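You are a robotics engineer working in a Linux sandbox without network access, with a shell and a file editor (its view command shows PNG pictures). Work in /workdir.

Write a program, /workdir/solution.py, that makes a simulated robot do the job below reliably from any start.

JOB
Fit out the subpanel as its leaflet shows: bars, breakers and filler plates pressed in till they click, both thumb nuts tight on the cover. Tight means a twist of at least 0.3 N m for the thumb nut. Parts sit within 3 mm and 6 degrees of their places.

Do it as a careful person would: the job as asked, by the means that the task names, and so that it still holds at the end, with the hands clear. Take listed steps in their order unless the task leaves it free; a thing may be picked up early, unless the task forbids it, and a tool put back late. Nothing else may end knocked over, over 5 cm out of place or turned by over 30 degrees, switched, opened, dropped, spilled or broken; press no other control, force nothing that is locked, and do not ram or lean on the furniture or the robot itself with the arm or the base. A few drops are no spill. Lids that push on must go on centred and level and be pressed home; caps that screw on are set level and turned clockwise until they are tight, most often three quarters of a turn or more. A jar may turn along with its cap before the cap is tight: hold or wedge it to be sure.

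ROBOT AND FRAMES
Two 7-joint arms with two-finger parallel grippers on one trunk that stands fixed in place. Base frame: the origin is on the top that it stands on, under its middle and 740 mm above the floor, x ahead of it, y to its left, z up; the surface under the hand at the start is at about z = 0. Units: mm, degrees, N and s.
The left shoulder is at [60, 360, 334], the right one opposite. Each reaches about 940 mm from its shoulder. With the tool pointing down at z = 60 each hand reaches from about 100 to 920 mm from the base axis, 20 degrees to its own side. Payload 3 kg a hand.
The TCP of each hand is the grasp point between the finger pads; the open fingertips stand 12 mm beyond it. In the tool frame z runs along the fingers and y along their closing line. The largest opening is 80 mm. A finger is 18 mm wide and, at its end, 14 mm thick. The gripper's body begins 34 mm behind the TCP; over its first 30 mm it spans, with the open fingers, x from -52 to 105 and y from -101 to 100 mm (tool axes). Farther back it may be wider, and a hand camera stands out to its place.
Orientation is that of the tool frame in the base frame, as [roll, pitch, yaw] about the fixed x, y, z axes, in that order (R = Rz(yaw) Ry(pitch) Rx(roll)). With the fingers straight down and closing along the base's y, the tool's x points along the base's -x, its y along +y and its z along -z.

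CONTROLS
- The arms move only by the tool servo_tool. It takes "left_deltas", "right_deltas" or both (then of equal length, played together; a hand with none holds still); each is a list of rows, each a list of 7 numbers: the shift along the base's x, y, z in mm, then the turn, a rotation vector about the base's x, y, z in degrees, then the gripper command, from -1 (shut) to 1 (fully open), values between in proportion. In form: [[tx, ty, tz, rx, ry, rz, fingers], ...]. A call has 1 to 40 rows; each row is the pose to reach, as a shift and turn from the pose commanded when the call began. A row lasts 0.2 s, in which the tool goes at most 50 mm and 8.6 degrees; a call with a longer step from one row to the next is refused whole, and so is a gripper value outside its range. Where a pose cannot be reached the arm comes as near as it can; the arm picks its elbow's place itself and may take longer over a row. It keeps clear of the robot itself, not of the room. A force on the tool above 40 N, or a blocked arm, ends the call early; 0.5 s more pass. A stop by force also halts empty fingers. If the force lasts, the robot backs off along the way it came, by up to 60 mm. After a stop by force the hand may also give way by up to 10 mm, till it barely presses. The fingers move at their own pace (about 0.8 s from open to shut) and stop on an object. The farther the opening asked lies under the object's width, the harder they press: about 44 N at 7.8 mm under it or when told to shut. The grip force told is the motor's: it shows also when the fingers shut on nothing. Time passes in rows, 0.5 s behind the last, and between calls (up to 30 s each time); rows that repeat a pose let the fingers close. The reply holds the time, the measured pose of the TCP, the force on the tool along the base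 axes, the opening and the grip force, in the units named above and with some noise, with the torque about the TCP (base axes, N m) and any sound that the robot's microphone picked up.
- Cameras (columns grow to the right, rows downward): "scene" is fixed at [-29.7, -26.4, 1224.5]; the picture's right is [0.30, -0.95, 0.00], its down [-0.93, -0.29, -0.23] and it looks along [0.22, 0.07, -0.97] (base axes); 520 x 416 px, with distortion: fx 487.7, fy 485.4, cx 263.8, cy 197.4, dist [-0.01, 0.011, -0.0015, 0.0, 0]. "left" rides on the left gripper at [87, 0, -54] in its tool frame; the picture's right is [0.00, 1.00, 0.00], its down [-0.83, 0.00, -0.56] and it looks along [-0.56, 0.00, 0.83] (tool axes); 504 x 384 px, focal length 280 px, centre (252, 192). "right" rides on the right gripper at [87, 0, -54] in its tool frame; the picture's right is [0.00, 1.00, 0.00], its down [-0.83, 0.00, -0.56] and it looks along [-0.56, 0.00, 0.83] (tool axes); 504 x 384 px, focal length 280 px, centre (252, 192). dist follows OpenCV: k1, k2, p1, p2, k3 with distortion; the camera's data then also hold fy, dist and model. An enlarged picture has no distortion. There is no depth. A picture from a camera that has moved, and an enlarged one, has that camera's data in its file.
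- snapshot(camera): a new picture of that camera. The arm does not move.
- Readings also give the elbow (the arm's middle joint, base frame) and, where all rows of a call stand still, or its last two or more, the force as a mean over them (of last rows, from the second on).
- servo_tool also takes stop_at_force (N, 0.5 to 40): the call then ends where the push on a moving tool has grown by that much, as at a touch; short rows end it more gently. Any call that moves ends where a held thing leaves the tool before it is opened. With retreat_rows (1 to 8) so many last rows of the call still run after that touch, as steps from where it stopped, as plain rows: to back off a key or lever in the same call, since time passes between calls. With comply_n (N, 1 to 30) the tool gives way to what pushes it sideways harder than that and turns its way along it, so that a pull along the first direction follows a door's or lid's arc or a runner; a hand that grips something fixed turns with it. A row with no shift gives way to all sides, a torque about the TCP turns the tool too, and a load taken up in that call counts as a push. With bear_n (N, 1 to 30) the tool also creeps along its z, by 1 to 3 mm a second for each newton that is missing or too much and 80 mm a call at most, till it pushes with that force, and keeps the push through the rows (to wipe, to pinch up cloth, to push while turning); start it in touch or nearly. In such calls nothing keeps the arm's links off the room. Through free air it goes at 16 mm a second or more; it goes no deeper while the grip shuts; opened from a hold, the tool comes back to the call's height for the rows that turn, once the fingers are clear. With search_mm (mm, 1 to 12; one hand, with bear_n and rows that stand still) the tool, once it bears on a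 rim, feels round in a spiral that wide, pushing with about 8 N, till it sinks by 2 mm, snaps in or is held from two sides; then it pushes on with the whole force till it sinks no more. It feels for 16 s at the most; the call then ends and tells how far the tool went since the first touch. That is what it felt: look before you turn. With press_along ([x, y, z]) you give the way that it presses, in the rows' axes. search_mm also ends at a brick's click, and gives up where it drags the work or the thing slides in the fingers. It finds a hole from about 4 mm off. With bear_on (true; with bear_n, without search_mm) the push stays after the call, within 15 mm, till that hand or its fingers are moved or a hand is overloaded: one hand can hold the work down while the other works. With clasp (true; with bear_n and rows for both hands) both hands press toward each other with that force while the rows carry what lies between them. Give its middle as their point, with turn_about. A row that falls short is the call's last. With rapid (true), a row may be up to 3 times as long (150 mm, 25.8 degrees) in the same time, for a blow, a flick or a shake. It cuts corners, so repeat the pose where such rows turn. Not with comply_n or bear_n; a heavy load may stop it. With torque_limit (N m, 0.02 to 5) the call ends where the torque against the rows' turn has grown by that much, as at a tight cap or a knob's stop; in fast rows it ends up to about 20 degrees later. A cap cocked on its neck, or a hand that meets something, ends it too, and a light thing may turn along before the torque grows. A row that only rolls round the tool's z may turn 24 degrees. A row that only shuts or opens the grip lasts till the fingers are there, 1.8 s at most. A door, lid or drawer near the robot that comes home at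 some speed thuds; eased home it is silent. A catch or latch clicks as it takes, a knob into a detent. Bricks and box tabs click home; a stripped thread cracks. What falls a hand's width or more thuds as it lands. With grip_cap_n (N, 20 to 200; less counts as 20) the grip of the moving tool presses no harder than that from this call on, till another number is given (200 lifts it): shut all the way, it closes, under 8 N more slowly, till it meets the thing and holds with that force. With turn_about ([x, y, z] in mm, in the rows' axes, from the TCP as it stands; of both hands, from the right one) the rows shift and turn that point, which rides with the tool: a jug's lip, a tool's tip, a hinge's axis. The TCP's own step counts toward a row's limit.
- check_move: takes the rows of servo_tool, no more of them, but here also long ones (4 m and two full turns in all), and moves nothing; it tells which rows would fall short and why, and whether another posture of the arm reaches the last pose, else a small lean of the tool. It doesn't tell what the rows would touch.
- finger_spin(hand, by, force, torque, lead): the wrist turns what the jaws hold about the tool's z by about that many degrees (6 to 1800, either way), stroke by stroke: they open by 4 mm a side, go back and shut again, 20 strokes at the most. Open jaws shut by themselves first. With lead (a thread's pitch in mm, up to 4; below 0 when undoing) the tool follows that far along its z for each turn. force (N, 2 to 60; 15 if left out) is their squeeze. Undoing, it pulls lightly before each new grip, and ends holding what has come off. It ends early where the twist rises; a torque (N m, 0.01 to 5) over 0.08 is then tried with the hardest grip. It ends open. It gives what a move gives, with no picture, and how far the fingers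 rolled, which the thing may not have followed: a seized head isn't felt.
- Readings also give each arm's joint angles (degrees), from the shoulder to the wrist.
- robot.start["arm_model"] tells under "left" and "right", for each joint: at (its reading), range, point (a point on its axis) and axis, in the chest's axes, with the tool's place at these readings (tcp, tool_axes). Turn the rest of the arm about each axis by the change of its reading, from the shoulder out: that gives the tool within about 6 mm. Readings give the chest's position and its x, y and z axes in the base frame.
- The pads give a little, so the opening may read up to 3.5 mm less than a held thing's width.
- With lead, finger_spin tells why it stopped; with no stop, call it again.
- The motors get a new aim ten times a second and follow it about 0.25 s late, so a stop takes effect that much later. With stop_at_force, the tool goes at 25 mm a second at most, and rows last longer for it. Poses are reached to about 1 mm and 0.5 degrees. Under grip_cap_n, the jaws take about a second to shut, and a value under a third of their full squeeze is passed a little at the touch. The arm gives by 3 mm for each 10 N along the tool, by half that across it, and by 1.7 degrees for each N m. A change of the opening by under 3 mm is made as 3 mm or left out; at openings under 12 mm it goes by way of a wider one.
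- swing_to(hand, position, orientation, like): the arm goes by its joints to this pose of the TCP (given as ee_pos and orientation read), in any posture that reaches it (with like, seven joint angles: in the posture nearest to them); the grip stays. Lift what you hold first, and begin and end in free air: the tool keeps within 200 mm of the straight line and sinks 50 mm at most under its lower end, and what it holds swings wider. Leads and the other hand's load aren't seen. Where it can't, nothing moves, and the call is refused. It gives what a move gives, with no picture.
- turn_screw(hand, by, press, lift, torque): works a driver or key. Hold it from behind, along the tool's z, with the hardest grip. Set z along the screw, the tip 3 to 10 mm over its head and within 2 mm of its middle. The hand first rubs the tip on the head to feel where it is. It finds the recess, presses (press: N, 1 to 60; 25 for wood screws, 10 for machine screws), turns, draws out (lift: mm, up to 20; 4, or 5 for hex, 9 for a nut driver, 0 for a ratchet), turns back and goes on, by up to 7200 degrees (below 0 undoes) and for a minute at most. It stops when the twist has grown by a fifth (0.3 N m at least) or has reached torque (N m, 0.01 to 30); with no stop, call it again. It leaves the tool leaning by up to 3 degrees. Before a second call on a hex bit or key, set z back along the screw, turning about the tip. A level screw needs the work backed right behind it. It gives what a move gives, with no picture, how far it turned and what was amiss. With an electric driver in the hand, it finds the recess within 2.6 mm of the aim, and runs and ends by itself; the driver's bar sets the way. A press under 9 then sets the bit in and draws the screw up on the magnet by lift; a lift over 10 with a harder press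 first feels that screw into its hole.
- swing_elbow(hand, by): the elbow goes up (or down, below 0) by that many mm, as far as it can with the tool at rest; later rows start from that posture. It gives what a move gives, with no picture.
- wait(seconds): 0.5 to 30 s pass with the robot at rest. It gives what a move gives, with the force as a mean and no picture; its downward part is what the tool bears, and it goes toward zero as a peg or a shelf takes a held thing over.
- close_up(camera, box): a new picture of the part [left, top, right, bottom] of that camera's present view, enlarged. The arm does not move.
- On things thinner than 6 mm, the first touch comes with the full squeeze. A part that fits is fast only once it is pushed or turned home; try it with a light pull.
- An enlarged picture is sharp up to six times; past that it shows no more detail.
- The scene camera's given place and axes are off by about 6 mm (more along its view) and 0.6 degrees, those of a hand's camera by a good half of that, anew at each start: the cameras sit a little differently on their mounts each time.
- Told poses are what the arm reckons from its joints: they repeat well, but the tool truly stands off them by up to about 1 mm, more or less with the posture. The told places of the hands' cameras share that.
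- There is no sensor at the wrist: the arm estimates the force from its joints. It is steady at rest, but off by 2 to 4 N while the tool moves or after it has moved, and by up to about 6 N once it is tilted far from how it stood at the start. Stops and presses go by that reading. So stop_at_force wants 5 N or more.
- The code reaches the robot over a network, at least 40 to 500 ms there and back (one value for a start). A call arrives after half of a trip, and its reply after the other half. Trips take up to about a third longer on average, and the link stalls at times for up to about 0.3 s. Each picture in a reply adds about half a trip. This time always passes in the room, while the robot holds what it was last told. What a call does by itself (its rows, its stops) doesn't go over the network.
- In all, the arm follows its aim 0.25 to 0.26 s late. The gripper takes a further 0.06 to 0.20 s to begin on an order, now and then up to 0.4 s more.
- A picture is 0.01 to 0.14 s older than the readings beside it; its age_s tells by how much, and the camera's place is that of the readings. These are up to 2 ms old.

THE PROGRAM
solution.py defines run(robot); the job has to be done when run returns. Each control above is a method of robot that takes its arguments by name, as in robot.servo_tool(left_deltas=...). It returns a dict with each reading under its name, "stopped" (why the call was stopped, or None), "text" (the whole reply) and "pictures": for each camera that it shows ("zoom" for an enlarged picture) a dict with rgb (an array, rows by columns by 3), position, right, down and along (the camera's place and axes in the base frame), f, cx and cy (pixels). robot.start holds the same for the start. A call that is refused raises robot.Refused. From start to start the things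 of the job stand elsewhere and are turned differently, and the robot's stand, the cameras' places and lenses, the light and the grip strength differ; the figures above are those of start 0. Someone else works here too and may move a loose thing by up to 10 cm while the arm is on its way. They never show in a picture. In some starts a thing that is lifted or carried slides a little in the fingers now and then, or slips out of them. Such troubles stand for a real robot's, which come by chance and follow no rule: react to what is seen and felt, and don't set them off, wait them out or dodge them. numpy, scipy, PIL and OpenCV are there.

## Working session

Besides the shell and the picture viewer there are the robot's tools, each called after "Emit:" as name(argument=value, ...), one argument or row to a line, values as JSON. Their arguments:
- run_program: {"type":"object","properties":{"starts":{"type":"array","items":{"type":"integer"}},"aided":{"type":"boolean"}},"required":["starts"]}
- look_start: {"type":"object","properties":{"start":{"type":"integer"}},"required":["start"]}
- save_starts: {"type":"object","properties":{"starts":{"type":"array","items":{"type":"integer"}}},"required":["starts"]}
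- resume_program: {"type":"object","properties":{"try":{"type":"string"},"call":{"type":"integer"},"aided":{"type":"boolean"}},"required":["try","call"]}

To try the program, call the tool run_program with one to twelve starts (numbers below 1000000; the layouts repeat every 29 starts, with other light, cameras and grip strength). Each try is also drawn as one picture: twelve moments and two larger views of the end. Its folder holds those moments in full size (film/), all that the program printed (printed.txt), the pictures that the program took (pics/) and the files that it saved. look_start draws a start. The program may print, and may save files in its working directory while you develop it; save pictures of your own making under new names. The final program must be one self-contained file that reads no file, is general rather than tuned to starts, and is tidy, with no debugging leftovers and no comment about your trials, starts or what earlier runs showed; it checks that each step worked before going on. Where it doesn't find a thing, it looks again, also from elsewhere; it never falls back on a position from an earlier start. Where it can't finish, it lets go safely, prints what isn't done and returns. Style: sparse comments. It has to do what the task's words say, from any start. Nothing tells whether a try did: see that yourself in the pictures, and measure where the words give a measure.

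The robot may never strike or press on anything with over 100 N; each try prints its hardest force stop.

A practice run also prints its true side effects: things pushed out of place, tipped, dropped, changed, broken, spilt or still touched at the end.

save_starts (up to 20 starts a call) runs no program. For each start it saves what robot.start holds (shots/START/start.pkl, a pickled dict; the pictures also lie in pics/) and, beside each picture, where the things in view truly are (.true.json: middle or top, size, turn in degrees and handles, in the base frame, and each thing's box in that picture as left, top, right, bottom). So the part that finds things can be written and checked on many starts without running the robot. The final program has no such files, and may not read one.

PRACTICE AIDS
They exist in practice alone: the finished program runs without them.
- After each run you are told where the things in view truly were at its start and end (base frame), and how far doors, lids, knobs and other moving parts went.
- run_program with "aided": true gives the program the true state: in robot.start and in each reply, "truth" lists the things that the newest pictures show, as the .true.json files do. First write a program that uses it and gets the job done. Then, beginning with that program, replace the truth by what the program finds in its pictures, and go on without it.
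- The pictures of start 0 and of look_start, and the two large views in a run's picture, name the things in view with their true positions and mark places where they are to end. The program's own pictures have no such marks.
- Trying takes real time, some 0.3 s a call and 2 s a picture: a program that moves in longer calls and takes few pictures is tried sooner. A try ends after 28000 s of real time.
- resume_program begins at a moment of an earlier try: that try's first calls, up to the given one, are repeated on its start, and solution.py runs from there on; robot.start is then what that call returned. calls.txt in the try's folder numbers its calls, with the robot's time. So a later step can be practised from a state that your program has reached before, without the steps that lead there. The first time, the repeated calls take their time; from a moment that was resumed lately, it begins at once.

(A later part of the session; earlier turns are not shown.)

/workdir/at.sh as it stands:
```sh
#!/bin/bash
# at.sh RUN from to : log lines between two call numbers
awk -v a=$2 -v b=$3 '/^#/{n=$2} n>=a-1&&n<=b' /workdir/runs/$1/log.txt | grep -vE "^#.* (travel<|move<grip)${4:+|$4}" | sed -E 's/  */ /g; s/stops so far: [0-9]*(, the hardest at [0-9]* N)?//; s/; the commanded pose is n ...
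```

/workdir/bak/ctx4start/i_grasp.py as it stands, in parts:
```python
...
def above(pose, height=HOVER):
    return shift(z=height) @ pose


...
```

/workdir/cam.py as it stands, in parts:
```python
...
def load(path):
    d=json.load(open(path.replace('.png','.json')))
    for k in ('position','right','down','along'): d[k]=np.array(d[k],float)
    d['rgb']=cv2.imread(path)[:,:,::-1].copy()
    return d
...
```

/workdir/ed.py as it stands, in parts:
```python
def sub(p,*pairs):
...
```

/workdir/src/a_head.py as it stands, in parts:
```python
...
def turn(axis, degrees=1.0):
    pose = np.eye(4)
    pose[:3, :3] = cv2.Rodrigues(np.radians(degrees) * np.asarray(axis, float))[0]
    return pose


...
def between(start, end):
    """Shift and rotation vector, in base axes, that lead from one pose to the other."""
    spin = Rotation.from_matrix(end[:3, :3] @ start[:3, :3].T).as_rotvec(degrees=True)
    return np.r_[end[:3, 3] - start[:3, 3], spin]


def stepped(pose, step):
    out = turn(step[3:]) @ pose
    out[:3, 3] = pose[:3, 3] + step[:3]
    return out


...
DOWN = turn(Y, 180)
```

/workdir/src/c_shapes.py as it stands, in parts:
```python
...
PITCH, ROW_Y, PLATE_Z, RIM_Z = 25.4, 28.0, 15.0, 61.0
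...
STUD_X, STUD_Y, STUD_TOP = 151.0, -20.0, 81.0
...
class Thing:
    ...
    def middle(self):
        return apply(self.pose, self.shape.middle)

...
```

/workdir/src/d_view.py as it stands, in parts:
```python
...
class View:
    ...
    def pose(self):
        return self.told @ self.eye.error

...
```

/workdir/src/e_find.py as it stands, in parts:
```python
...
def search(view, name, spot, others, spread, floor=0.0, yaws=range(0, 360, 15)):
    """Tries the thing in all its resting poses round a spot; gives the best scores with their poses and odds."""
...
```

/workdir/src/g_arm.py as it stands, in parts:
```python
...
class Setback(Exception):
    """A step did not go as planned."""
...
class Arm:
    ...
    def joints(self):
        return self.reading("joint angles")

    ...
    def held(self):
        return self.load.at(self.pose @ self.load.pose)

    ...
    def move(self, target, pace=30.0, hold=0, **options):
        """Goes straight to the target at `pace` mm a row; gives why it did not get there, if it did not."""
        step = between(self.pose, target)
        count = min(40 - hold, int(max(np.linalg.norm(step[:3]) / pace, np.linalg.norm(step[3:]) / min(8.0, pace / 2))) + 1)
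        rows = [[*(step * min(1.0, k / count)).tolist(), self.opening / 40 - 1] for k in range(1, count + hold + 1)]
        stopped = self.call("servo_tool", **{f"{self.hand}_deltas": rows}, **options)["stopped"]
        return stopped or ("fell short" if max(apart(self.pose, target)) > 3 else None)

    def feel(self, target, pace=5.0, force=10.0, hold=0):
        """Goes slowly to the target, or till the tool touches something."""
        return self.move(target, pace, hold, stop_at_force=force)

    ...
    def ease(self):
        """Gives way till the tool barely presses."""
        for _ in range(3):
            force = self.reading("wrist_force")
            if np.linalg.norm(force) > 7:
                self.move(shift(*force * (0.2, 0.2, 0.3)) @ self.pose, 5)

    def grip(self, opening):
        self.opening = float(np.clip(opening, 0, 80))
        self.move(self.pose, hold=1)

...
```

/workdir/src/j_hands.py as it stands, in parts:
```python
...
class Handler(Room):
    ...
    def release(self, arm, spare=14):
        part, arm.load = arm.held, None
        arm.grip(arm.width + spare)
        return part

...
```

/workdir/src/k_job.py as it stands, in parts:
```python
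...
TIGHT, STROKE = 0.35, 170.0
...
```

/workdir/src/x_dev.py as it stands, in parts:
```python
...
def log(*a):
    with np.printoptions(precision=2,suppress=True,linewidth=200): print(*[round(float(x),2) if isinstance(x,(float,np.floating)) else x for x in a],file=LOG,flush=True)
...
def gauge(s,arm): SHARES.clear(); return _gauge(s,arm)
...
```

```bash
cd /workdir; grep -h "screw_on" runs/028_start93/log.txt | grep -v "move<grip" | sed -E 's/  */ /g; s/move<screw_on<seat//; s/the commanded pose is now the measured one//' | cut -c1-230 | sed -n '1,200p' | awk 'NR%1==0' | grep -E "stopped|bear" | head -24
```

```text
# 828 r move<bear<screw_on 1656.7 [305.7 350.1 85.3] F [-0.4 0.7 0. ] w 25.8 T [ 0.24 -0.19 0.26] [ 51. 58. 29. 71. -29. 57. -185.] {'bear_n': 10, 'press_along': [0, 0, -1], 'search_mm': 3} the right tool went since the first touc
# 829 r  1659.6 [304.5 351.4 85.3] F [-3.2 -8.4 3.6] w 25.8 T [ 0.46 -0.37 0.25] [ 60. 56. 15. 71. -16. 55. -101.] {'bear_n': 6, 'turn_about': [0.49598037183989163, 2.0623916778782814, -7.4304550025145915]} stops so far: 1, the ha
# 839 r  1682.7 [305.3 351. 87. ] F [-1.6 0.3 -0.3] w 26.2 T [ 0.32 -0.07 0.37] [ 55. 57. 24. 71. -23. 56. -143.] {'torque_limit': 0.35} stops so far: 1, the hardest at 40 N stopped in row 7 (right hand): the torque grew by the am
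# 865 r  1764.6 [302.6 343.3 85.6] F [-4.2 -2.5 2.1] w 35.5 T [ 0.3 -0.07 0.13] [ 50. 58. 30. 72. -29. 59. -143.] stops so far: 2, the hardest at 47 N stopped in row 18 (right hand): the force on the tool passed its limit at 47 N 
# 881 r  1818.3 [303.9 344.5 84.2] F [-4.8 -1.7 2.5] w 35.5 T [ 0.24 -0.17 0.05] [ 48. 60. 34. 70. -32. 61. -137.] stops so far: 3, the hardest at 48 N stopped in row 18 (right hand): the force on the tool passed its limit at 48 N
# 893 r  1857.3 [302. 342.7 82.7] F [-1.6 0.1 -1.7] w 35.8 T [ 0.24 -0.23 0.23] [ 47. 60. 36. 72. -35. 60. -145.] stops so far: 4, the hardest at 48 N stopped in row 19 (right hand): the force on the tool passed its limit at 46 N 
# 909 r  1909.1 [302.6 342.8 84.4] F [-4.5 -1.9 1.2] w 35.5 T [ 0.15 -0.3 0.16] [ 47. 60. 35. 71. -34. 60. -140.] stops so far: 5, the hardest at 48 N stopped in row 18 (right hand): the force on the tool passed its limit at 46 N 
# 925 r  1963.1 [304.6 344.8 85.4] F [-6.2 -4.5 1.3] w 35.5 T [ 0.39 -0.29 0.03] [ 48. 60. 34. 70. -33. 61. -134.] stops so far: 6, the hardest at 48 N stopped in row 18 (right hand): the force on the tool passed its limit at 43 N
# 979 r move<feel<screw_on 2071.2 [306.4 51.3 97.6] F [-2.1 -1.1 -0.5] w 26.5 T [ 0.32 -0.33 0.12] [ 46. 15. 12. 141. -6. 25. 3.] {'stop_at_force': 6} stops so far: 6, the hardest at 48 N stopped in row 17 (right hand): the force 
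# 980 r move<bear<screw_on 2075.1 [305.2 48.6 84.7] F [-1.1 0.4 0.1] w 26.5 T [ 0.29 -0.31 0.27] [ 47. 16. 11. 142. -8. 22. 5.] {'bear_n': 10, 'press_along': [0, 0, -1], 'search_mm': 3} the right tool went since the first touch: [
# 981 r  2078.1 [304.9 49.4 84.4] F [ 2.4 -2.1 5.7] w 26.5 T [ 0.4 -0.01 0.23] [ 63. 16. -4. 142. 3. 22. 87.] {'bear_n': 6, 'turn_about': [-0.2163386968537111, 0.6132148468453238, -7.008005994999607]} stops so far: 6, the hardest 
# 1018 r  2196.8 [305.5 50.3 84.1] F [-0.2 -0.4 -0.8] w 25.8 T [0.24 0.12 0.03] [ 31. 18. 25. 141. -19. 24. -21.] {'torque_limit': 0.35} stops so far: 6, the hardest at 48 N stopped in row 6 (right hand): the torque grew by the am
# 1022 r  2202.2 [305.5 50. 86.7] F [-3.1 -2. 0.8] w 25.8 T [ 0.38 -0.13 0.26] [ 25. 19. 31. 141. -23. 25. -46.] {'torque_limit': 0.35} stops so far: 6, the hardest at 48 N stopped in row 3 (right hand): the torque grew by the amo
```

```bash
cd /workdir && cat > fs.py <<'E'
#!/usr/bin/env python3
"""fs.py RUNGLOB : the calls at which the force stop count went up"""
import sys,glob,re,os
for d in sorted(glob.glob('/workdir/runs/'+sys.argv[1])):
    n=0; step=''
    for l in open(d+'/log.txt'):
        if l.startswith('>> put_in'): step=l[10:].split(' call')[0]
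        m=re.search(r'stops so far: (\d+)',l)
        if m and int(m[1])>n:
            n=int(m[1]); w=l.split(); f=re.search(r'(\d+(\.\d+)?) N',l)
            print(d[-8:],step,w[1],w[2],w[3],re.search(r'\[.*?\]',l)[0],f and f[0])
E
chmod +x fs.py; ./fs.py '028*'
```

```text
start100 thumb nut 875 r move<grip<screw_on [304.  150.9  85.7] 48 N
start105 green bar 277 r move<feel<press_home [273.4  60.3  44.7] 62 N
start106 thumb nut 865 r move<grip<screw_on [254.4 249.8  87. ] 51 N
start106 thumb nut 889 r move<grip<screw_on [253.3 250.8  87.6] 51 N
start106 filler plate 1075 r move<bear<press_home [302.6  11.6  81.1] 51 N
_start89 thumb nut 890 r move<grip<screw_on [304.5 -50.5  86.2] 40 N
_start90 thumb nut 970 r move<screw_on<seat [302.3 344.   82.8] 44 N
_start93 yellow breaker 492 r move<grip<seize [ 460.5 -261.9   56.7] 40 N
_start93 thumb nut 865 r move<screw_on<seat [302.6 343.3  85.6] 47 N
_start93 thumb nut 881 r move<screw_on<seat [303.9 344.5  84.2] 48 N
_start93 thumb nut 893 r move<screw_on<seat [302.  342.7  82.7] 48 N
_start93 thumb nut 909 r move<screw_on<seat [302.6 342.8  84.4] 48 N
_start93 thumb nut 925 r move<screw_on<seat [304.6 344.8  85.4] 48 N
_start97 main breaker 295 l move<feel<pick [614.  403.1 100. ] 38 N
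_start97 main breaker 307 l move<feel<pick [615.6 401.5 100.4] 44 N
_start97 main breaker 318 l move<feel<pick [614.7 402.9  99.6] 45 N
_start97 thumb nut 909 l move<screw_on<seat [303.2 154.3  85.7] 44 N
_start97 thumb nut 916 l move<grip<screw_on [308.4 149.1  86.6] 44 N
_start97 thumb nut 921 l move<screw_on<seat [307.9 147.3  86.9] 44 N
_start97 thumb nut 928 l move<grip<screw_on [303.3 151.9  86.7] 44 N
_start97 thumb nut 936 l move<grip<screw_on [302.2 153.9  86.9] 44 N
_start97 thumb nut 948 l move<grip<screw_on [303.  152.2  86.7] 44 N
_start97 thumb nut 956 l move<grip<screw_on [304.9 152.9  86.6] 44 N
_start98 thumb nut 761 r move<screw_on<seat [308.7 344.7  86.8] 43 N
_start98 thumb nut 777 r move<screw_on<seat [307.6 346.9  85.4] 43 N
_start98 thumb nut 817 r move<screw_on<seat [308.3 346.   85.2] 44 N
```

```bash
cd /workdir && W=200 ./at.sh 028_start93 826 850 | sed -E 's/move<screw_on<seat/S/' ; grep -E "^# (83[3-9]|84[0-6]) .*grip" runs/028_start93/log.txt | sed -E 's/  */ /g' | cut -c1-130
```

```text
# 825 r look<gauge<gauge close_up
 gauge 0.1s True 0.95 0.95 [0.5 2.01 16.45] [-0. 0. -1.]
# 826 r move<feel<seat 1644.9 [304.7 349.8 102.7] F [-2.3 -1.3 -1. ] w 26.0 s15 
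# 827 r move<feel<screw_on 1652.1 [305.2 350. 87.1] F [-1.2 -0.1 -1.6] w 26.0 T [0.26 -0.22 0.33] [52. 58. 29. 71. -29. 58. -186.] s6 
# 828 r move<bear<screw_on 1656.7 [305.7 350.1 85.3] F [-0.4 0.7 0. ] w 25.8 T [0.24 -0.19 0.26] [51. 58. 29. 71. -29. 57. -185.] {'bear_n': 10, 'press_along': [0, 0, -1], 'search_mm': 3} the right to
# 829 r S 1659.6 [304.5 351.4 85.3] F [-3.2 -8.4 3.6] w 25.8 T [0.46 -0.37 0.25] [60. 56. 15. 71. -16. 55. -101.] {'bear_n': 6, 'turn_about': [0.49598037183989163, 2.0623916778782814,
# 830 r move<ease<screw_on 1660.4 [304.5 351.3 85.2] F [-0.1 0.4 0.8] w 25.8 T [0.42 -0.37 0.24] [60. 56. 15. 72. -16. 55. -101.] 
# 831 r look<gauge<gauge close_up
 gauge 0.1s True 0.91 0.91 [0.51 2.14 16.52] [-0. 0. -1.]
# 833 r S 1665.0 [307.2 350.5 86.3] F [-3.4 -1.1 -0.6] w 34.8 T [0.28 -0.3 0.08] [50. 59. 31. 71. -31. 58. -184.] 
# 835 r S 1672.8 [305.5 351.6 85.8] F [-5.8 0.6 -1.2] w 25.8 T [0.3 -0.26 0.34] [68. 54. 4. 71. -3. 54. -28.] {'torque_limit': 0.35} 
# 837 r S 1679.1 [306.7 350.6 86.7] F [-1.6 0. 0.3] w 34.8 T [0.25 -0.13 0.07] [50. 60. 32. 70. -32. 59. -185.] 
# 839 r S 1682.7 [305.3 351. 87. ] F [-1.6 0.3 -0.3] w 26.2 T [0.32 -0.07 0.37] [55. 57. 24. 71. -23. 56. -143.] {'torque_limit': 0.35}  stopped in row 7 (right hand): the torque grew
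# 841 r S 1685.8 [306.8 350.3 86.7] F [-2.8 0. -1.2] w 35.2 T [0.3 -0.38 0.19] [50. 59. 31. 71. -31. 58. -185.] 
# 843 r S 1692.2 [305.7 351.7 86.3] F [-5.1 -2.3 0.2] w 26.0 T [0.29 -0.13 0.25] [69. 54. 3. 72. -3. 54. -28.] {'torque_limit': 0.35} 
# 845 r S 1698.5 [307.3 350. 86.4] F [-2.6 -0.4 -1.2] w 35.0 T [0.34 -0.35 0.28] [50. 59. 31. 70. -32. 59. -185.] 
# 847 r S 1704.7 [305.4 352. 86.1] F [-5.6 4.1 -1.1] w 25.8 T [0.38 -0.28 0.09] [68. 54. 4. 71. -3. 54. -27.] {'torque_limit': 0.35} 
# 849 r S 1711.8 [309.1 349.5 86.8] F [-0.6 -2.1 -2.1] w 35.8 T [0.44 -0.13 0.3 ] [49. 60. 33. 71. -34. 58. -184.] 
# 834 r move<grip<screw_on 1666.2 [305.5 350.7 86. ] F [-5.4 -2.2 0.4] w 25.8 T [ 0.37 -0.17 0.09] [ 50. 59. 31. 71. -31. 58. -184
# 836 r move<grip<screw_on 1673.9 [308.2 351.3 87.1] F [-2.5 0.4 -1.2] w 34.8 T [ 0.22 -0.21 0.2 ] [ 68. 54. 4. 71. -3. 54. -28.] 
# 838 r move<grip<screw_on 1680.3 [305.6 350.9 87. ] F [-3.2 -0.5 0.6] w 26.2 T [ 0.31 -0.06 0.08] [ 50. 60. 32. 70. -32. 59. -185
# 840 r move<grip<screw_on 1683.8 [305.4 351. 86.9] F [-0.6 -0.4 -0.3] w 35.2 T [ 0.33 -0.07 0.37] [ 55. 57. 24. 71. -23. 56. -143
# 842 r move<grip<screw_on 1687.2 [305.6 350.4 86.7] F [-4.6 -0.6 -0.8] w 26.0 T [ 0.37 -0.3 0.18] [ 50. 59. 31. 71. -31. 58. -185
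# 844 r move<grip<screw_on 1693.4 [307.7 351.5 86.1] F [-1.9 -0.1 -0.2] w 35.0 T [ 0.25 -0.04 0.22] [ 69. 55. 3. 71. -3. 54. -28.]
# 846 r move<grip<screw_on 1699.7 [305.7 350.5 86.4] F [-5.6 -0.2 -1.4] w 25.8 T [ 0.35 -0.34 0.31] [ 50. 59. 31. 70. -32. 59. -18
```

```bash
cd /workdir && W=1400 ./sm.py '028_start96'; W=1400 ./sm.py '028_start105'; W=600 ./sm.py '028_start97'; W=700 ./sm.py '028_start94'; grep -h "AUDIT BAD\|AUDIT MISS" runs/028_*/log.txt | cut -c1-150
```

```text
028_start96 t=1289 ........ | WB133 p.phs | GB201 G <210 was missed> .pdpdpdpdpdpdpdpdpdpdp <443 slipped out of the fingers> .pdpdpdpd END cpu 306.32 calls 542 :: Not done: the thumb nut slipped out of the fingers, so these are not fitted: green bar, main breaker, red brea
028_start105 t=3040 ........ | WB150 phs | GB197 G <231 lies differently> phs [62N@277] <278 did not click> s <291 did not click> dps | MB328 pdpdps | RB408 pdpdps | BB477 pdps | BB525 pdps | YB573 pdp <611 slipped out of the fingers> .pdp <647 slipped out of the fingers> .pdpd <687 something lies where the part was to go> dpdp <733 slipped out of the fingers> .pdps | RB786 pdpdpdps | BB880 p <896 slipped out of the fingers> .pdpdps | C970 ps | TN998 ps | TN1071 ps | FP1137 pdps <1175 the right arm did not get through: stop> <1175 slipped out of the fingers> .pdpdpdpdpdpdpd <1326 slipped out of the fingers> .pdpdpdpdpdpd END cpu 461.04 calls 1449 :: Not done: the filler plate slipped out of the fingers, so these are not fitted: filler plate, filler plate.
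028_start97 t=2945 ........ | WB149 Gphs | GB220 phs | MB265 pdp <296 was missed> .p <308 was missed> .p <319 was missed> .pdpd <364 the left arm did not get through: stoppe> <364 slipped out of the fingers> .pdps | RB420 pdpdps | BB491 pdp <526 slipped out of the fingers> .ps | BB553 pdps | YB601 pdpdps | RB676 pdpdps | BB751 pdpdps | C824 ps | TN852 pdps [44N@909] [47N@916] [50N@936] | TN967 pdps | FP1058 ps | FP1087 pdpdps <1146 has slid in the fingers> dps END cpu 441.01 calls 1184 :: The subpanel is fitted out.
028_start94 t=5365 ........ | WB139 p.phs | GB200 phs | MB248 pd <264 the left arm did not get through: stoppe> <264 slipped out of the fingers> .....p <321 was missed> .....pd <395 the right arm did not get through: stopp> <395 slipped out of the fingers> ...................... <544 no main breaker was found> .................p <659 is not where it was> ...................... <798 no main breaker was found> .................p <913 is not where it was> ...................... <1046 ... nd> ................. <2612 no main breaker was found> ................. <2723 no main breaker was found> ................. <2806 no main breaker was found> ................. <2916 no main breaker was found> END cpu 1447.81 calls 2921 :: Not done: no main breaker was found, so these are not fitted: main breaker, red breaker, blue breaker, blue br
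AUDIT BAD white bar [441.03 271.24   7.41] 0.24 102.0 96 0.62
AUDIT BAD filler plate [159.9   16.65  11.  ] 6.65 180.0 0 0.61
```

```bash
cd /workdir; python3 - <<'E'
import glob,re
for d in sorted(glob.glob('/workdir/runs/028*')):
    s=''
    for l in open(d+'/log.txt'):
        if 'search_mm' in l and 'screw_on' in l: s+=' | '
        if 'torque_limit' in l:
            m=re.search(r'stopped in row (\d+).*?: the (\w+)',l); T=re.search(r'T \[(.*?)\]',l)[1].split()[2]
            s+= f'({m[2][0]}{m[1]}:{T})' if m else '.'
    print(d[-8:],s)
E
```

```text
start100  | ..........(t22:-0.06)(t2:-0.23) | .......(t22:-0.03).(t2:0.27)(t2:0.19)
start105  | .(t22:-0.34)......(t5:-0.6)(t5:-0.49) | .......(t22:0.15)(t3:0.17)
start106  | .............(t3:-0.15)(t3:-0.35) | ................(t4:-0.24)(t2:-0.39)
_start89  | .......(t22:-0.22)(t3:0.13) | ...........(t22:-0.24)(t4:0.01)
_start90  | ............(t15:0.1)(t3:-0.16) | ........(t15:-0.14)(t3:-0.32)
_start92  | ........(t3:0.04)(t3:0.07) | ........(t3:0.02)(t2:0.04)
_start93  | .(t7:0.37)....................... | ........(t6:0.03)(t3:0.26)
_start94 
_start96 
_start97  | .(f5:-0.08)..(f4:-0.08)....(t22:0.02)....(t21:-0.08)(t3:-0.33) | ....(t16:0.02)...(t15:0.1)(t3:0.1)
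_start98  | ....(f21:-0.1)...(f21:0.1)....(t18:-0.09)....(f20:0.1).(t10:-0.19)(t3:-0.38) | .........(t22:-0.09)(t3:-0.36)
_start99  | ....(t17:0.)...(t15:0.03).(t16:-0.16)(t5:-0.11) | ........(t18:-0.09)(t3:-0.32)
```

```bash
cd /workdir && cat ed.py | head -30; python3 - <<'E'
from ed import sub
sub('g','''    def bear(self, force, **options):''','''    def twist(self, degrees, pace=30.0, **options):
        """Turns the tool clockwise on the spot."""
        return self.move(stepped(self.pose, np.r_[0, 0, 0, -degrees * Z]), pace, **options)

    def bear(self, force, **options):''')
sub('k',('''        arm.feel(above(tool, 5), 0.5, 6)''','''        self.faults.append("a thumb nut was not felt to get tight")'''),'''        stud = (tool @ arm.load.pose)[:2, 3]
        arm.feel(above(tool, 5), 0.5, 6)
        arm.bear(10, search_mm=3)
        arm.twist(90, 16, bear_n=6, turn_about=(arm.held.middle - arm.pose[:3, 3]).tolist())
        arm.ease()
        self.gauge(arm)
        if arm.held.pose[2, 3] > STUD_TOP - 5:
            raise Setback("the thumb nut did not go onto its stud")
        nut = self.release(arm, 9)
        spare = arm.chain.high[6] - 20 - arm.joints[6] - STROKE
        start = turn(Z, np.clip(-spare, 90, STROKE) + between(DOWN, arm.pose)[5]) @ DOWN
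        start[:3, 3] = *(stud + nut.middle[:2]) / 2, RIM_Z + 25.5  # the fingertips pass over the breakers
        for _ in range(2):
            arm.move(start, hold=1)
        tight = 0
        for _ in range(25):
            arm.grip(0)
            if arm.width < 20:
                self.doubts.append(nut)
                raise Setback("the thumb nut came off its stud")
            stopped = arm.twist(STROKE, torque_limit=TIGHT)
            arm.grip(35)
            tight = tight + 1 if "torque" in (stopped or "") else 0
            if tight == 3:
                return
            arm.twist(-between(arm.pose, start)[5], hold=1)
''')
E
sed -n '/def screw_on/,/def seat/p' src/k_job.py | tail -8; grep -l -i crack runs/*/log.txt; cat src/i_grasp.py
```

```text
def sub(p,*pairs):
    import glob
    p=glob.glob('/workdir/src/'+p+'_*.py')[0] if len(p)==1 else p
    s=open(p).read()
    for a,b in zip(pairs[::2],pairs[1::2]):
        if isinstance(a,tuple):
            assert s.count(a[0])==1,(p,a,s.count(a[0])); i=s.index(a[0]); j=s.index(a[1],i+1) if a[1] else len(s); s=s[:i]+b+s[j:]
        else:
            assert s.count(a)==1,(p,a,s.count(a)); s=s.replace(a,b)
    open(p,'w').write(s)
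            arm.grip(35)
            tight = tight + 1 if "torque" in (stopped or "") else 0
            if tight == 3:
                return
            arm.twist(-between(arm.pose, start)[5], hold=1)
        self.faults.append("a thumb nut was not felt to get tight")

    def seat(self, put, place):


# ---------------------------------------------------------------- grasps

HOVER, MOST_LEAN = 100.0, 55.0
SKEWS = (-15, 15, -30, 30, -45, 45)
COST = operator.attrgetter("cost")


@dataclass(eq=False)
class Grasp:
    """The tool's pose in a part's frame; jaws that come down askew turn the part till they have the `square` grasp."""
    pose: np.ndarray
    width: float
    cost: float = 0.0
    sure: bool = True
    square: "Grasp" = None

    def opening(self, spare):
        return min(80, round(self.width + spare))


@dataclass
class Hold:
    """A grasp that an arm can take on a part at a pose."""
    cost: float
    arm: Arm
    grasp: Grasp
    pose: np.ndarray


def pinches(part):
    """Closing line, width, middle, how far the fingertips may pass the middle, and cost."""
    if part.kind == "breaker":
        half = part.shape.halves[0, 0]
        across = [(X, 2 * half, middle, 20, 0.3) for middle in ((0, 0, 42), (0, -14, 26), (0, 14, 26))]
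        return across + [pinch for deep, cost in ((half - 2.5, 0), (8 - half, 2)) for pinch in (
            (Y, 46, (0, 0, 54), (deep, 9, 9), cost), (Z, 58, (0, 17, 29), (deep, 10, 10), cost + 0.5),
            *[(Z, 44, (0, y, 22), (deep, 9, 9), cost + 1) for y in (-34, 34)])]
    if part.kind == "bar":
        return ([(Y, 16, (x, 0, 8), (20, 20, 6), abs(x) / 40) for x in (0, -12, 12, -24, 24, -40, 40)]
                + [(Z, 24, (x, 0, 12), (20, 5.4, 20), abs(x) / 80) for x in (0, -20, 20, -38, 38)])
    if part.kind == "plate":
        return [(Y, 28, (0, 0, 20), 9, 0), (X, 10, (0, 0, 20), 9, 1), (Y, 56, (0, 0, 9), 7, 1)]
    if part.kind == "nut":
        return [(turn(Z, yaw)[:3, 0], 26.6, (0, 0, 12), (11, 11, deep), cost) for yaw in range(0, 180, 30) for deep, cost in ((8, 0), (3.5, 1))]
    return [(Y, 14, (0, -21, 14), (20, 20, 9), 0)]


@functools.lru_cache(maxsize=None)
def grasps(name):
    part, found = Thing(name, np.eye(4)), []
    for closing, width, middle, limits, cost in pinches(part):
        for angle, side in itertools.product(range(0, 360, 15), (1, -1)):
            back = np.round(turn(closing, angle)[:3, :3] @ (X if closing[2] else Z), 9)
            pose = np.eye(4)
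            pose[:3, :3] = np.transpose([np.cross(back, side * closing), side * closing, -back])
            pose[:3, 3] = middle + np.sign(back) * np.maximum(0, np.abs(pose[:3, :3]) @ (9, 0, 12) - limits)
            if gaps(pose[None], gripper(round(width) + 4), [part])[0] > 0.5:
                end_on = part.kind == "bar" and abs(pose[0, :3] @ unit(Eye.MOUNT[:3, 3])) > 0.92
                found.append(Grasp(pose, width, cost + 1.5 * end_on))
    return found


def top_grasps(part, skews=(0,)):
    """The grasps straight from above, turned by these angles."""
    pose = squared(part)
    return [Grasp(grasp.pose @ turn(Z, skew), (grasp.width + 14 + abs(skew) / 3.5) / np.cos(np.radians(skew)) - 16,
                  grasp.cost + 3 + abs(skew) / 12, square=grasp) if skew else grasp
            for grasp in grasps(part.name) if leans((pose @ grasp.pose)[None])[0] < 7
            for skew in skews if not skew or part.kind == "bar" and abs(grasp.pose[0, 3]) < 22]


def can_seat(part, grasp):
    """Whether the tool stands straight, central and deep enough on the part to put it in."""
    widths, lean, aside, height = {"bar": ((16,), 20, 30, 18), "breaker": ((46,), 8, 6, 67), "plate": ((10, 28), 8, 6, 27),
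                                   "nut": ((26.6,), 4, 3, 25), "cover": ((14,), 36, 25, 32)}[part.kind]
    x, _, z = grasp.pose[:3, 3]
    return grasp.sure and grasp.width in widths and leans(grasp.pose[None])[0] < lean and abs(x) < aside and z < height


@functools.lru_cache(maxsize=None)
def stands_it_up(name, grasp):
    """Whether a part held so can be set upright on the bench."""
    tools = np.array(twins(Thing(name, np.eye(4)))) @ grasp.pose
    return ((leans(tools) < MOST_LEAN) & (gaps(tools, gripper(grasp.opening(14)), [BENCH]) > 0.8)).any()


def leans(tools):
    return np.degrees(np.arccos(np.clip(-tools[:, 2, 2], -1, 1)))


def squared(part):
    """The pose that a leaning bar takes as the jaws shut on it."""
    if part.kind != "bar" or abs(part.pose[2, 2]) > 0.5:
        return part.pose
    up = part.pose[:3, 2]
    return nudged(part.pose, np.r_[0, 0, 0, unit(np.cross(Z, up)) * np.degrees(np.arcsin(up[2]))], shift(*part.middle))


def standoff(tools):
    """Where a leaning tool comes down, before it goes in sideways."""
    poses = np.array(tools)
    poses[..., :2, 3] -= 7 * poses[..., :2, 2]
    return poses


def approaches(arm, tools):
    """Postures above the tool poses from which the arm can come straight down, and their cost."""
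    joints, cost = arm.postures(above(standoff(tools), HOVER), 3)
    lower, strain = arm.chain.solve(tools, joints, 12, 0)
    return joints, np.where(arm.room(lower, working=True) > 8, np.sqrt(np.maximum(cost, strain)), np.inf)


def blind(tools, around):
    """Whether the camera, from above each tool pose, fails to show where the fingers are to go."""
    cameras = above(standoff(tools), HOVER) @ Eye.MOUNT
    sight = tools[:, :3, 3] - cameras[:, :3, 3]
    line = cameras[:, None, :3, 3] + np.linspace(0.4, 0.85, 10)[:, None] * sight[:, None]
    return (np.min([thing.distance(line) for thing in around], (0, 2)) < 8) | ((unit(sight) * cameras[:, :3, 2]).sum(1) < 0.93)


def holds(arms, choices, around, spare, margin):
    """The pairs of part pose and grasp that each arm can get to, with the jaws `spare` mm wider than the part."""
    if not choices:
        return []
    tools = np.array([pose @ grasp.pose for pose, grasp in choices])
    lean = leans(tools)
    openings, gap = np.array([grasp.opening(spare) for _, grasp in choices]), np.full(len(tools), -np.inf)
    for opening in np.unique(openings[lean < MOST_LEAN]):
        some = np.flatnonzero((openings == opening) & (lean < MOST_LEAN))
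        some = some[gaps(tools[some], gripper(opening), [BENCH]) > min(margin, 0.8)]
        path = np.concatenate([tools[some], *[above(standoff(tools[some]), rise) for rise in (0, 25, 55)]])
        gap[some] = gaps(path, gripper(opening), [thing for thing in around if thing is not BENCH], 12).reshape(4, -1).min(0)
    clear, found = np.flatnonzero(gap > margin), []
    for arm in arms if len(clear) else ():
        far = np.linalg.norm(tools[clear, :2, 3] - arm.chain.points[0, :2], axis=1)
        cost = 0.7 * approaches(arm, tools[clear])[1] + (lean[clear] / 45) ** 2 + ((12 - gap[clear]) / 7) ** 2 + (far / 800) ** 4
        cost += 1.5 * blind(tools[clear], around)
        for tool in arm.failed:
            cost += 3 * np.exp(-np.sum(((tools[clear] - tool) / (0.6, 0.6, 0.6, 25)) ** 2, (1, 2)))
        found += [Hold(value + choices[k][1].cost, arm, choices[k][1], choices[k][0]) for k, value in zip(clear, cost) if value < np.inf]
    return sorted(found, key=COST)


def picks(arms, part, choices, around, margin):
    """The holds on a part where it lies, with room for it to turn as the jaws shut."""
    pose, solid = squared(part), [thing for thing in around if thing is not BENCH]
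    turned = np.array([pose @ grasp.pose @ inverse((grasp.square or grasp).pose) for grasp in choices]).reshape(-1, 4, 4)
    room = gaps(turned, part.shape, solid, 5)
    return holds(arms, [(pose, grasp) for grasp, gap in zip(choices, room) if gap > 3 or not grasp.square], around, 16, margin)


def presses(part, spread):
    """Ways to set the fingertips on top of a part, as grasps; only spread fingers can steer it."""
    pose = squared(part)
    points = apply(pose, part.shape.edges[0])
    top = apply(inverse(pose), points[points[:, 2] > points[:, 2].max() - 1.5])
    size = np.ptp(top, axis=0)
    middle = apply(pose, np.clip(part.shape.middle, top.min(0) + size / 4, top.max(0) - size / 4))
    along, free = pose[:3, size.argmax()], np.clip(size.max() - 45, 0, 50)
    if spread:
        ways = itertools.product((0,), np.add.outer((0, 180), (0, -7, 7, -14, 14)).ravel(), (0, -15, 15, -30, 30), (0,) * bool(free > 20))
    else:
        ways = itertools.product({0, -0.6 * free, 0.6 * free}, range(0, 360, 15), (0, -20, 20, -40, 40), (0, -15, 15))
    found = []
    for offset, yaw, lean, roll in ways:
        tool = turn(Z, np.degrees(np.arctan2(along[1], along[0])) + 90 + yaw) @ turn(X, roll) @ turn(Y, lean) @ DOWN
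        tool = shift(*middle + offset * along) @ tool @ shift(*np.sign(tool[2, :2].round(3)) * (9, 13), -12)
        askew = spread * abs((yaw + 90) % 180 - 90)
        if not (lean and roll):
            found.append(Grasp(inverse(pose) @ tool, spread * (free - askew), (abs(lean) + abs(roll)) / 12 + askew / 14))
    return found


def slide_path(arms, part, press, around):
    """Poses through which a press takes a part to where it can be picked up; searched wave by wave on a lattice."""
    arm, pivot, solid = press.arm, shift(*part.middle), [thing for thing in around if thing is not BENCH]
    least = min(4, gaps(press.pose[None], part.shape, solid)[0] - 1)
    ends = [grasp for grasp in top_grasps(part, (0, -30, 30)) if part.kind != "bar" or not grasp.pose[0, 3]]
    steps = sorted(itertools.product((0, -1, 1), (0, -1, 1), (0, -1, 1) if press.grasp.width else (0,)), key=np.count_nonzero)
    paths, wave, found = {(0, 0, 0): []}, {(0, 0, 0): approaches(arm, (press.pose @ press.grasp.pose)[None])[0][0]}, []
    for count in range(28):
        fresh = {}
        for step, (cell, joints) in itertools.product(steps, wave.items()):
            x, y, yaw = near = tuple(map(operator.add, cell, step))
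            if near not in paths and abs(yaw) < 8:
                paths[near], fresh[near] = [*paths[cell], nudged(press.pose, np.array([12 * x, 12 * y, 0, 0, 0, 12 * yaw]), pivot)], joints
        if not fresh or len(paths) > 6000:
            break
        poses = np.array([paths[cell][-1] for cell in fresh])
        joints, strain = arm.chain.solve(poses @ press.grasp.pose, list(fresh.values()), 6, 0)
        clear = (np.isfinite(strain) & (arm.room(joints, working=True) > 8) & (gaps(poses, part.shape, solid, 5) > least)
                 & (gaps(poses @ press.grasp.pose, gripper(press.grasp.opening(0)), solid, 5) > 2.5))
        wave = dict(itertools.compress(zip(fresh, joints), clear))
        room = np.max([gaps(poses[clear] @ grasp.pose, gripper(grasp.opening(16)), solid, 15) - 3 * bool(grasp.square) for grasp in ends], 0)
        for k in np.argsort(-room)[:min(40, (room > 4).sum()):8]:
            path = paths[list(wave)[k]]
            if picks(arms, part.at(path[-1]), ends, around, 4):
                found.append((room[k] - 1.5 * count, path))
                break
        if len(found) > 2:
            break
    return max(found, key=operator.itemgetter(0))[1] if found else None


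def best_drag(arms, part, around):
    """A press on a part that cannot be grasped where it lies, and the way to slide it."""
    for spread in (True, False) if top_grasps(part) else ():
        starts = holds(arms, [(squared(part), press) for press in presses(part, spread)], around, 0, 2.5)
        for press in starts[:3] + starts[3:60:10]:
            if path := slide_path(arms, part, press, around):
                return press, path


@functools.lru_cache(maxsize=None)
def elbow_room(giving, taking):
    """How far two hands on the same part keep apart while one comes and the other goes."""
    poses = [inverse(giving.pose @ shift(z=-back)) @ taking.pose @ shift(z=-out) for back, out in ((0, 0), (0, 30), (0, 60), (30, 0), (60, 0))]
    return gaps(np.array(poses), gripper(taking.opening(20)), [Thing("hand", np.eye(4), gripper(giving.opening(14)))]).min()


def meetings(giver, taking, spot):
    """Poses and postures, the handiest first, in which the giver offers its load to the other hand, held back from it."""
    offer = giver.load.pose @ taking.pose @ shift(z=-70)
    mean = Z + offer[:3, 2]
    level = np.eye(4)
    level[:3, :3] = Rotation.align_vectors([-Z, X], [unit(mean) if np.linalg.norm(mean) > 0.2 else -X, unit(Z - offer[:3, 2])])[0].as_matrix()
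    tools = np.array([shift(spot[0], spot[1], height) @ turn(Z, yaw) @ turn(Y, pitch) @ level
                      for height in (150, 230) for yaw in range(0, 360, 30) for pitch in (0, -20, 20)])
    (own, cost), (their, their_cost) = giver.postures(tools, 20), giver.other.postures(tools @ offer, 20)
    closer, strain = giver.other.chain.solve(tools @ offer @ shift(z=70), their, 12, 0)
    cost = cost + np.maximum(their_cost, strain) + giver.chain.solve(tools @ shift(z=-70), own, 12, 0)[1] + tools[:, 2, 3] / 150
    cost[gaps(tools @ offer @ shift(z=70), gripper(60), giver.things) < 15] = np.inf
    for k in np.argsort(cost)[:np.isfinite(cost).sum()]:
        if giver.other.room(np.array([their[k], closer[k]]), own[k], working=True).min() > 25:
            yield (tools[k], own[k]), (tools[k] @ offer, their[k])
```

```bash
cd /workdir && W=200 ./at.sh 028_start96 202 218
```

```text
# 201 r move<dip<__exit__ 437.0 [273.2 238.4 143. ] F [0.7 -0.6 1. ] w 23.1 
>> put_in green bar call 201 t 437.0
>> drag green bar [191.95 253.11 7.41] right 1.65 [-72. -48.] -84.0 43.0 [-0. 18.91 7.5 ] [0. -1. 0.]
# 202 r swing<travel<hover 442.9 [227.2 240. 350.1] F [0.5 -1.1 1. ] w 23.1 
# 203 r swing<travel<hover 445.6 [196. 252.5 126.4] F [0.9 -1.2 1.8] w 23.1 
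# 206 r look<confirm<drag close_up
 locate 3.2s ['green bar'] [191.95 253.11 7.41] -> green bar [193.19 251.69 7.41] z [-0.95 0.22 -0.21] x [-0.23 -0.97 -0. ] 0.91
# 208 r move<feel<drag 459.0 [197.8 250.4 33.8] F [0.1 0.7 2. ] w 42.8 s10
# 209 r move<feel<drag 461.8 [197.5 250.7 20.9] F [0.6 -1.6 1.7] w 42.8 s7
# 210 r move<dip<__exit__ 464.7 [197.7 250.5 126.2] F [-0.8 -0.9 0.1] w 42.8 
SETBACK 210 the green bar was missed
>> take_stock [193.19 251.69] []
# 211 r swing<travel<park 468.5 [547.3 -23.8 476.3] F [0.4 -0.7 3.7] w 42.8 
# 212 r swing<travel<park 471.4 [382.4 -359.9 777.5] F [1.9 -1.3 3. ] w 42.8 
# 214 l swing<travel<face 476.6 [211.6 223.1 305.9] F [1.2 0.7 0.4] w 37.4 
# 215 l move<travel<face 478.5 [203.4 241.4 249.3] F [-0.5 0.3 0.7] w 37.4 
# 217 l look<take_stock<g snapshot
# 218 l look<take_stock<g close_up
 locate 1.3s ['green bar'] [193.19 251.69 7.41] -> None
```

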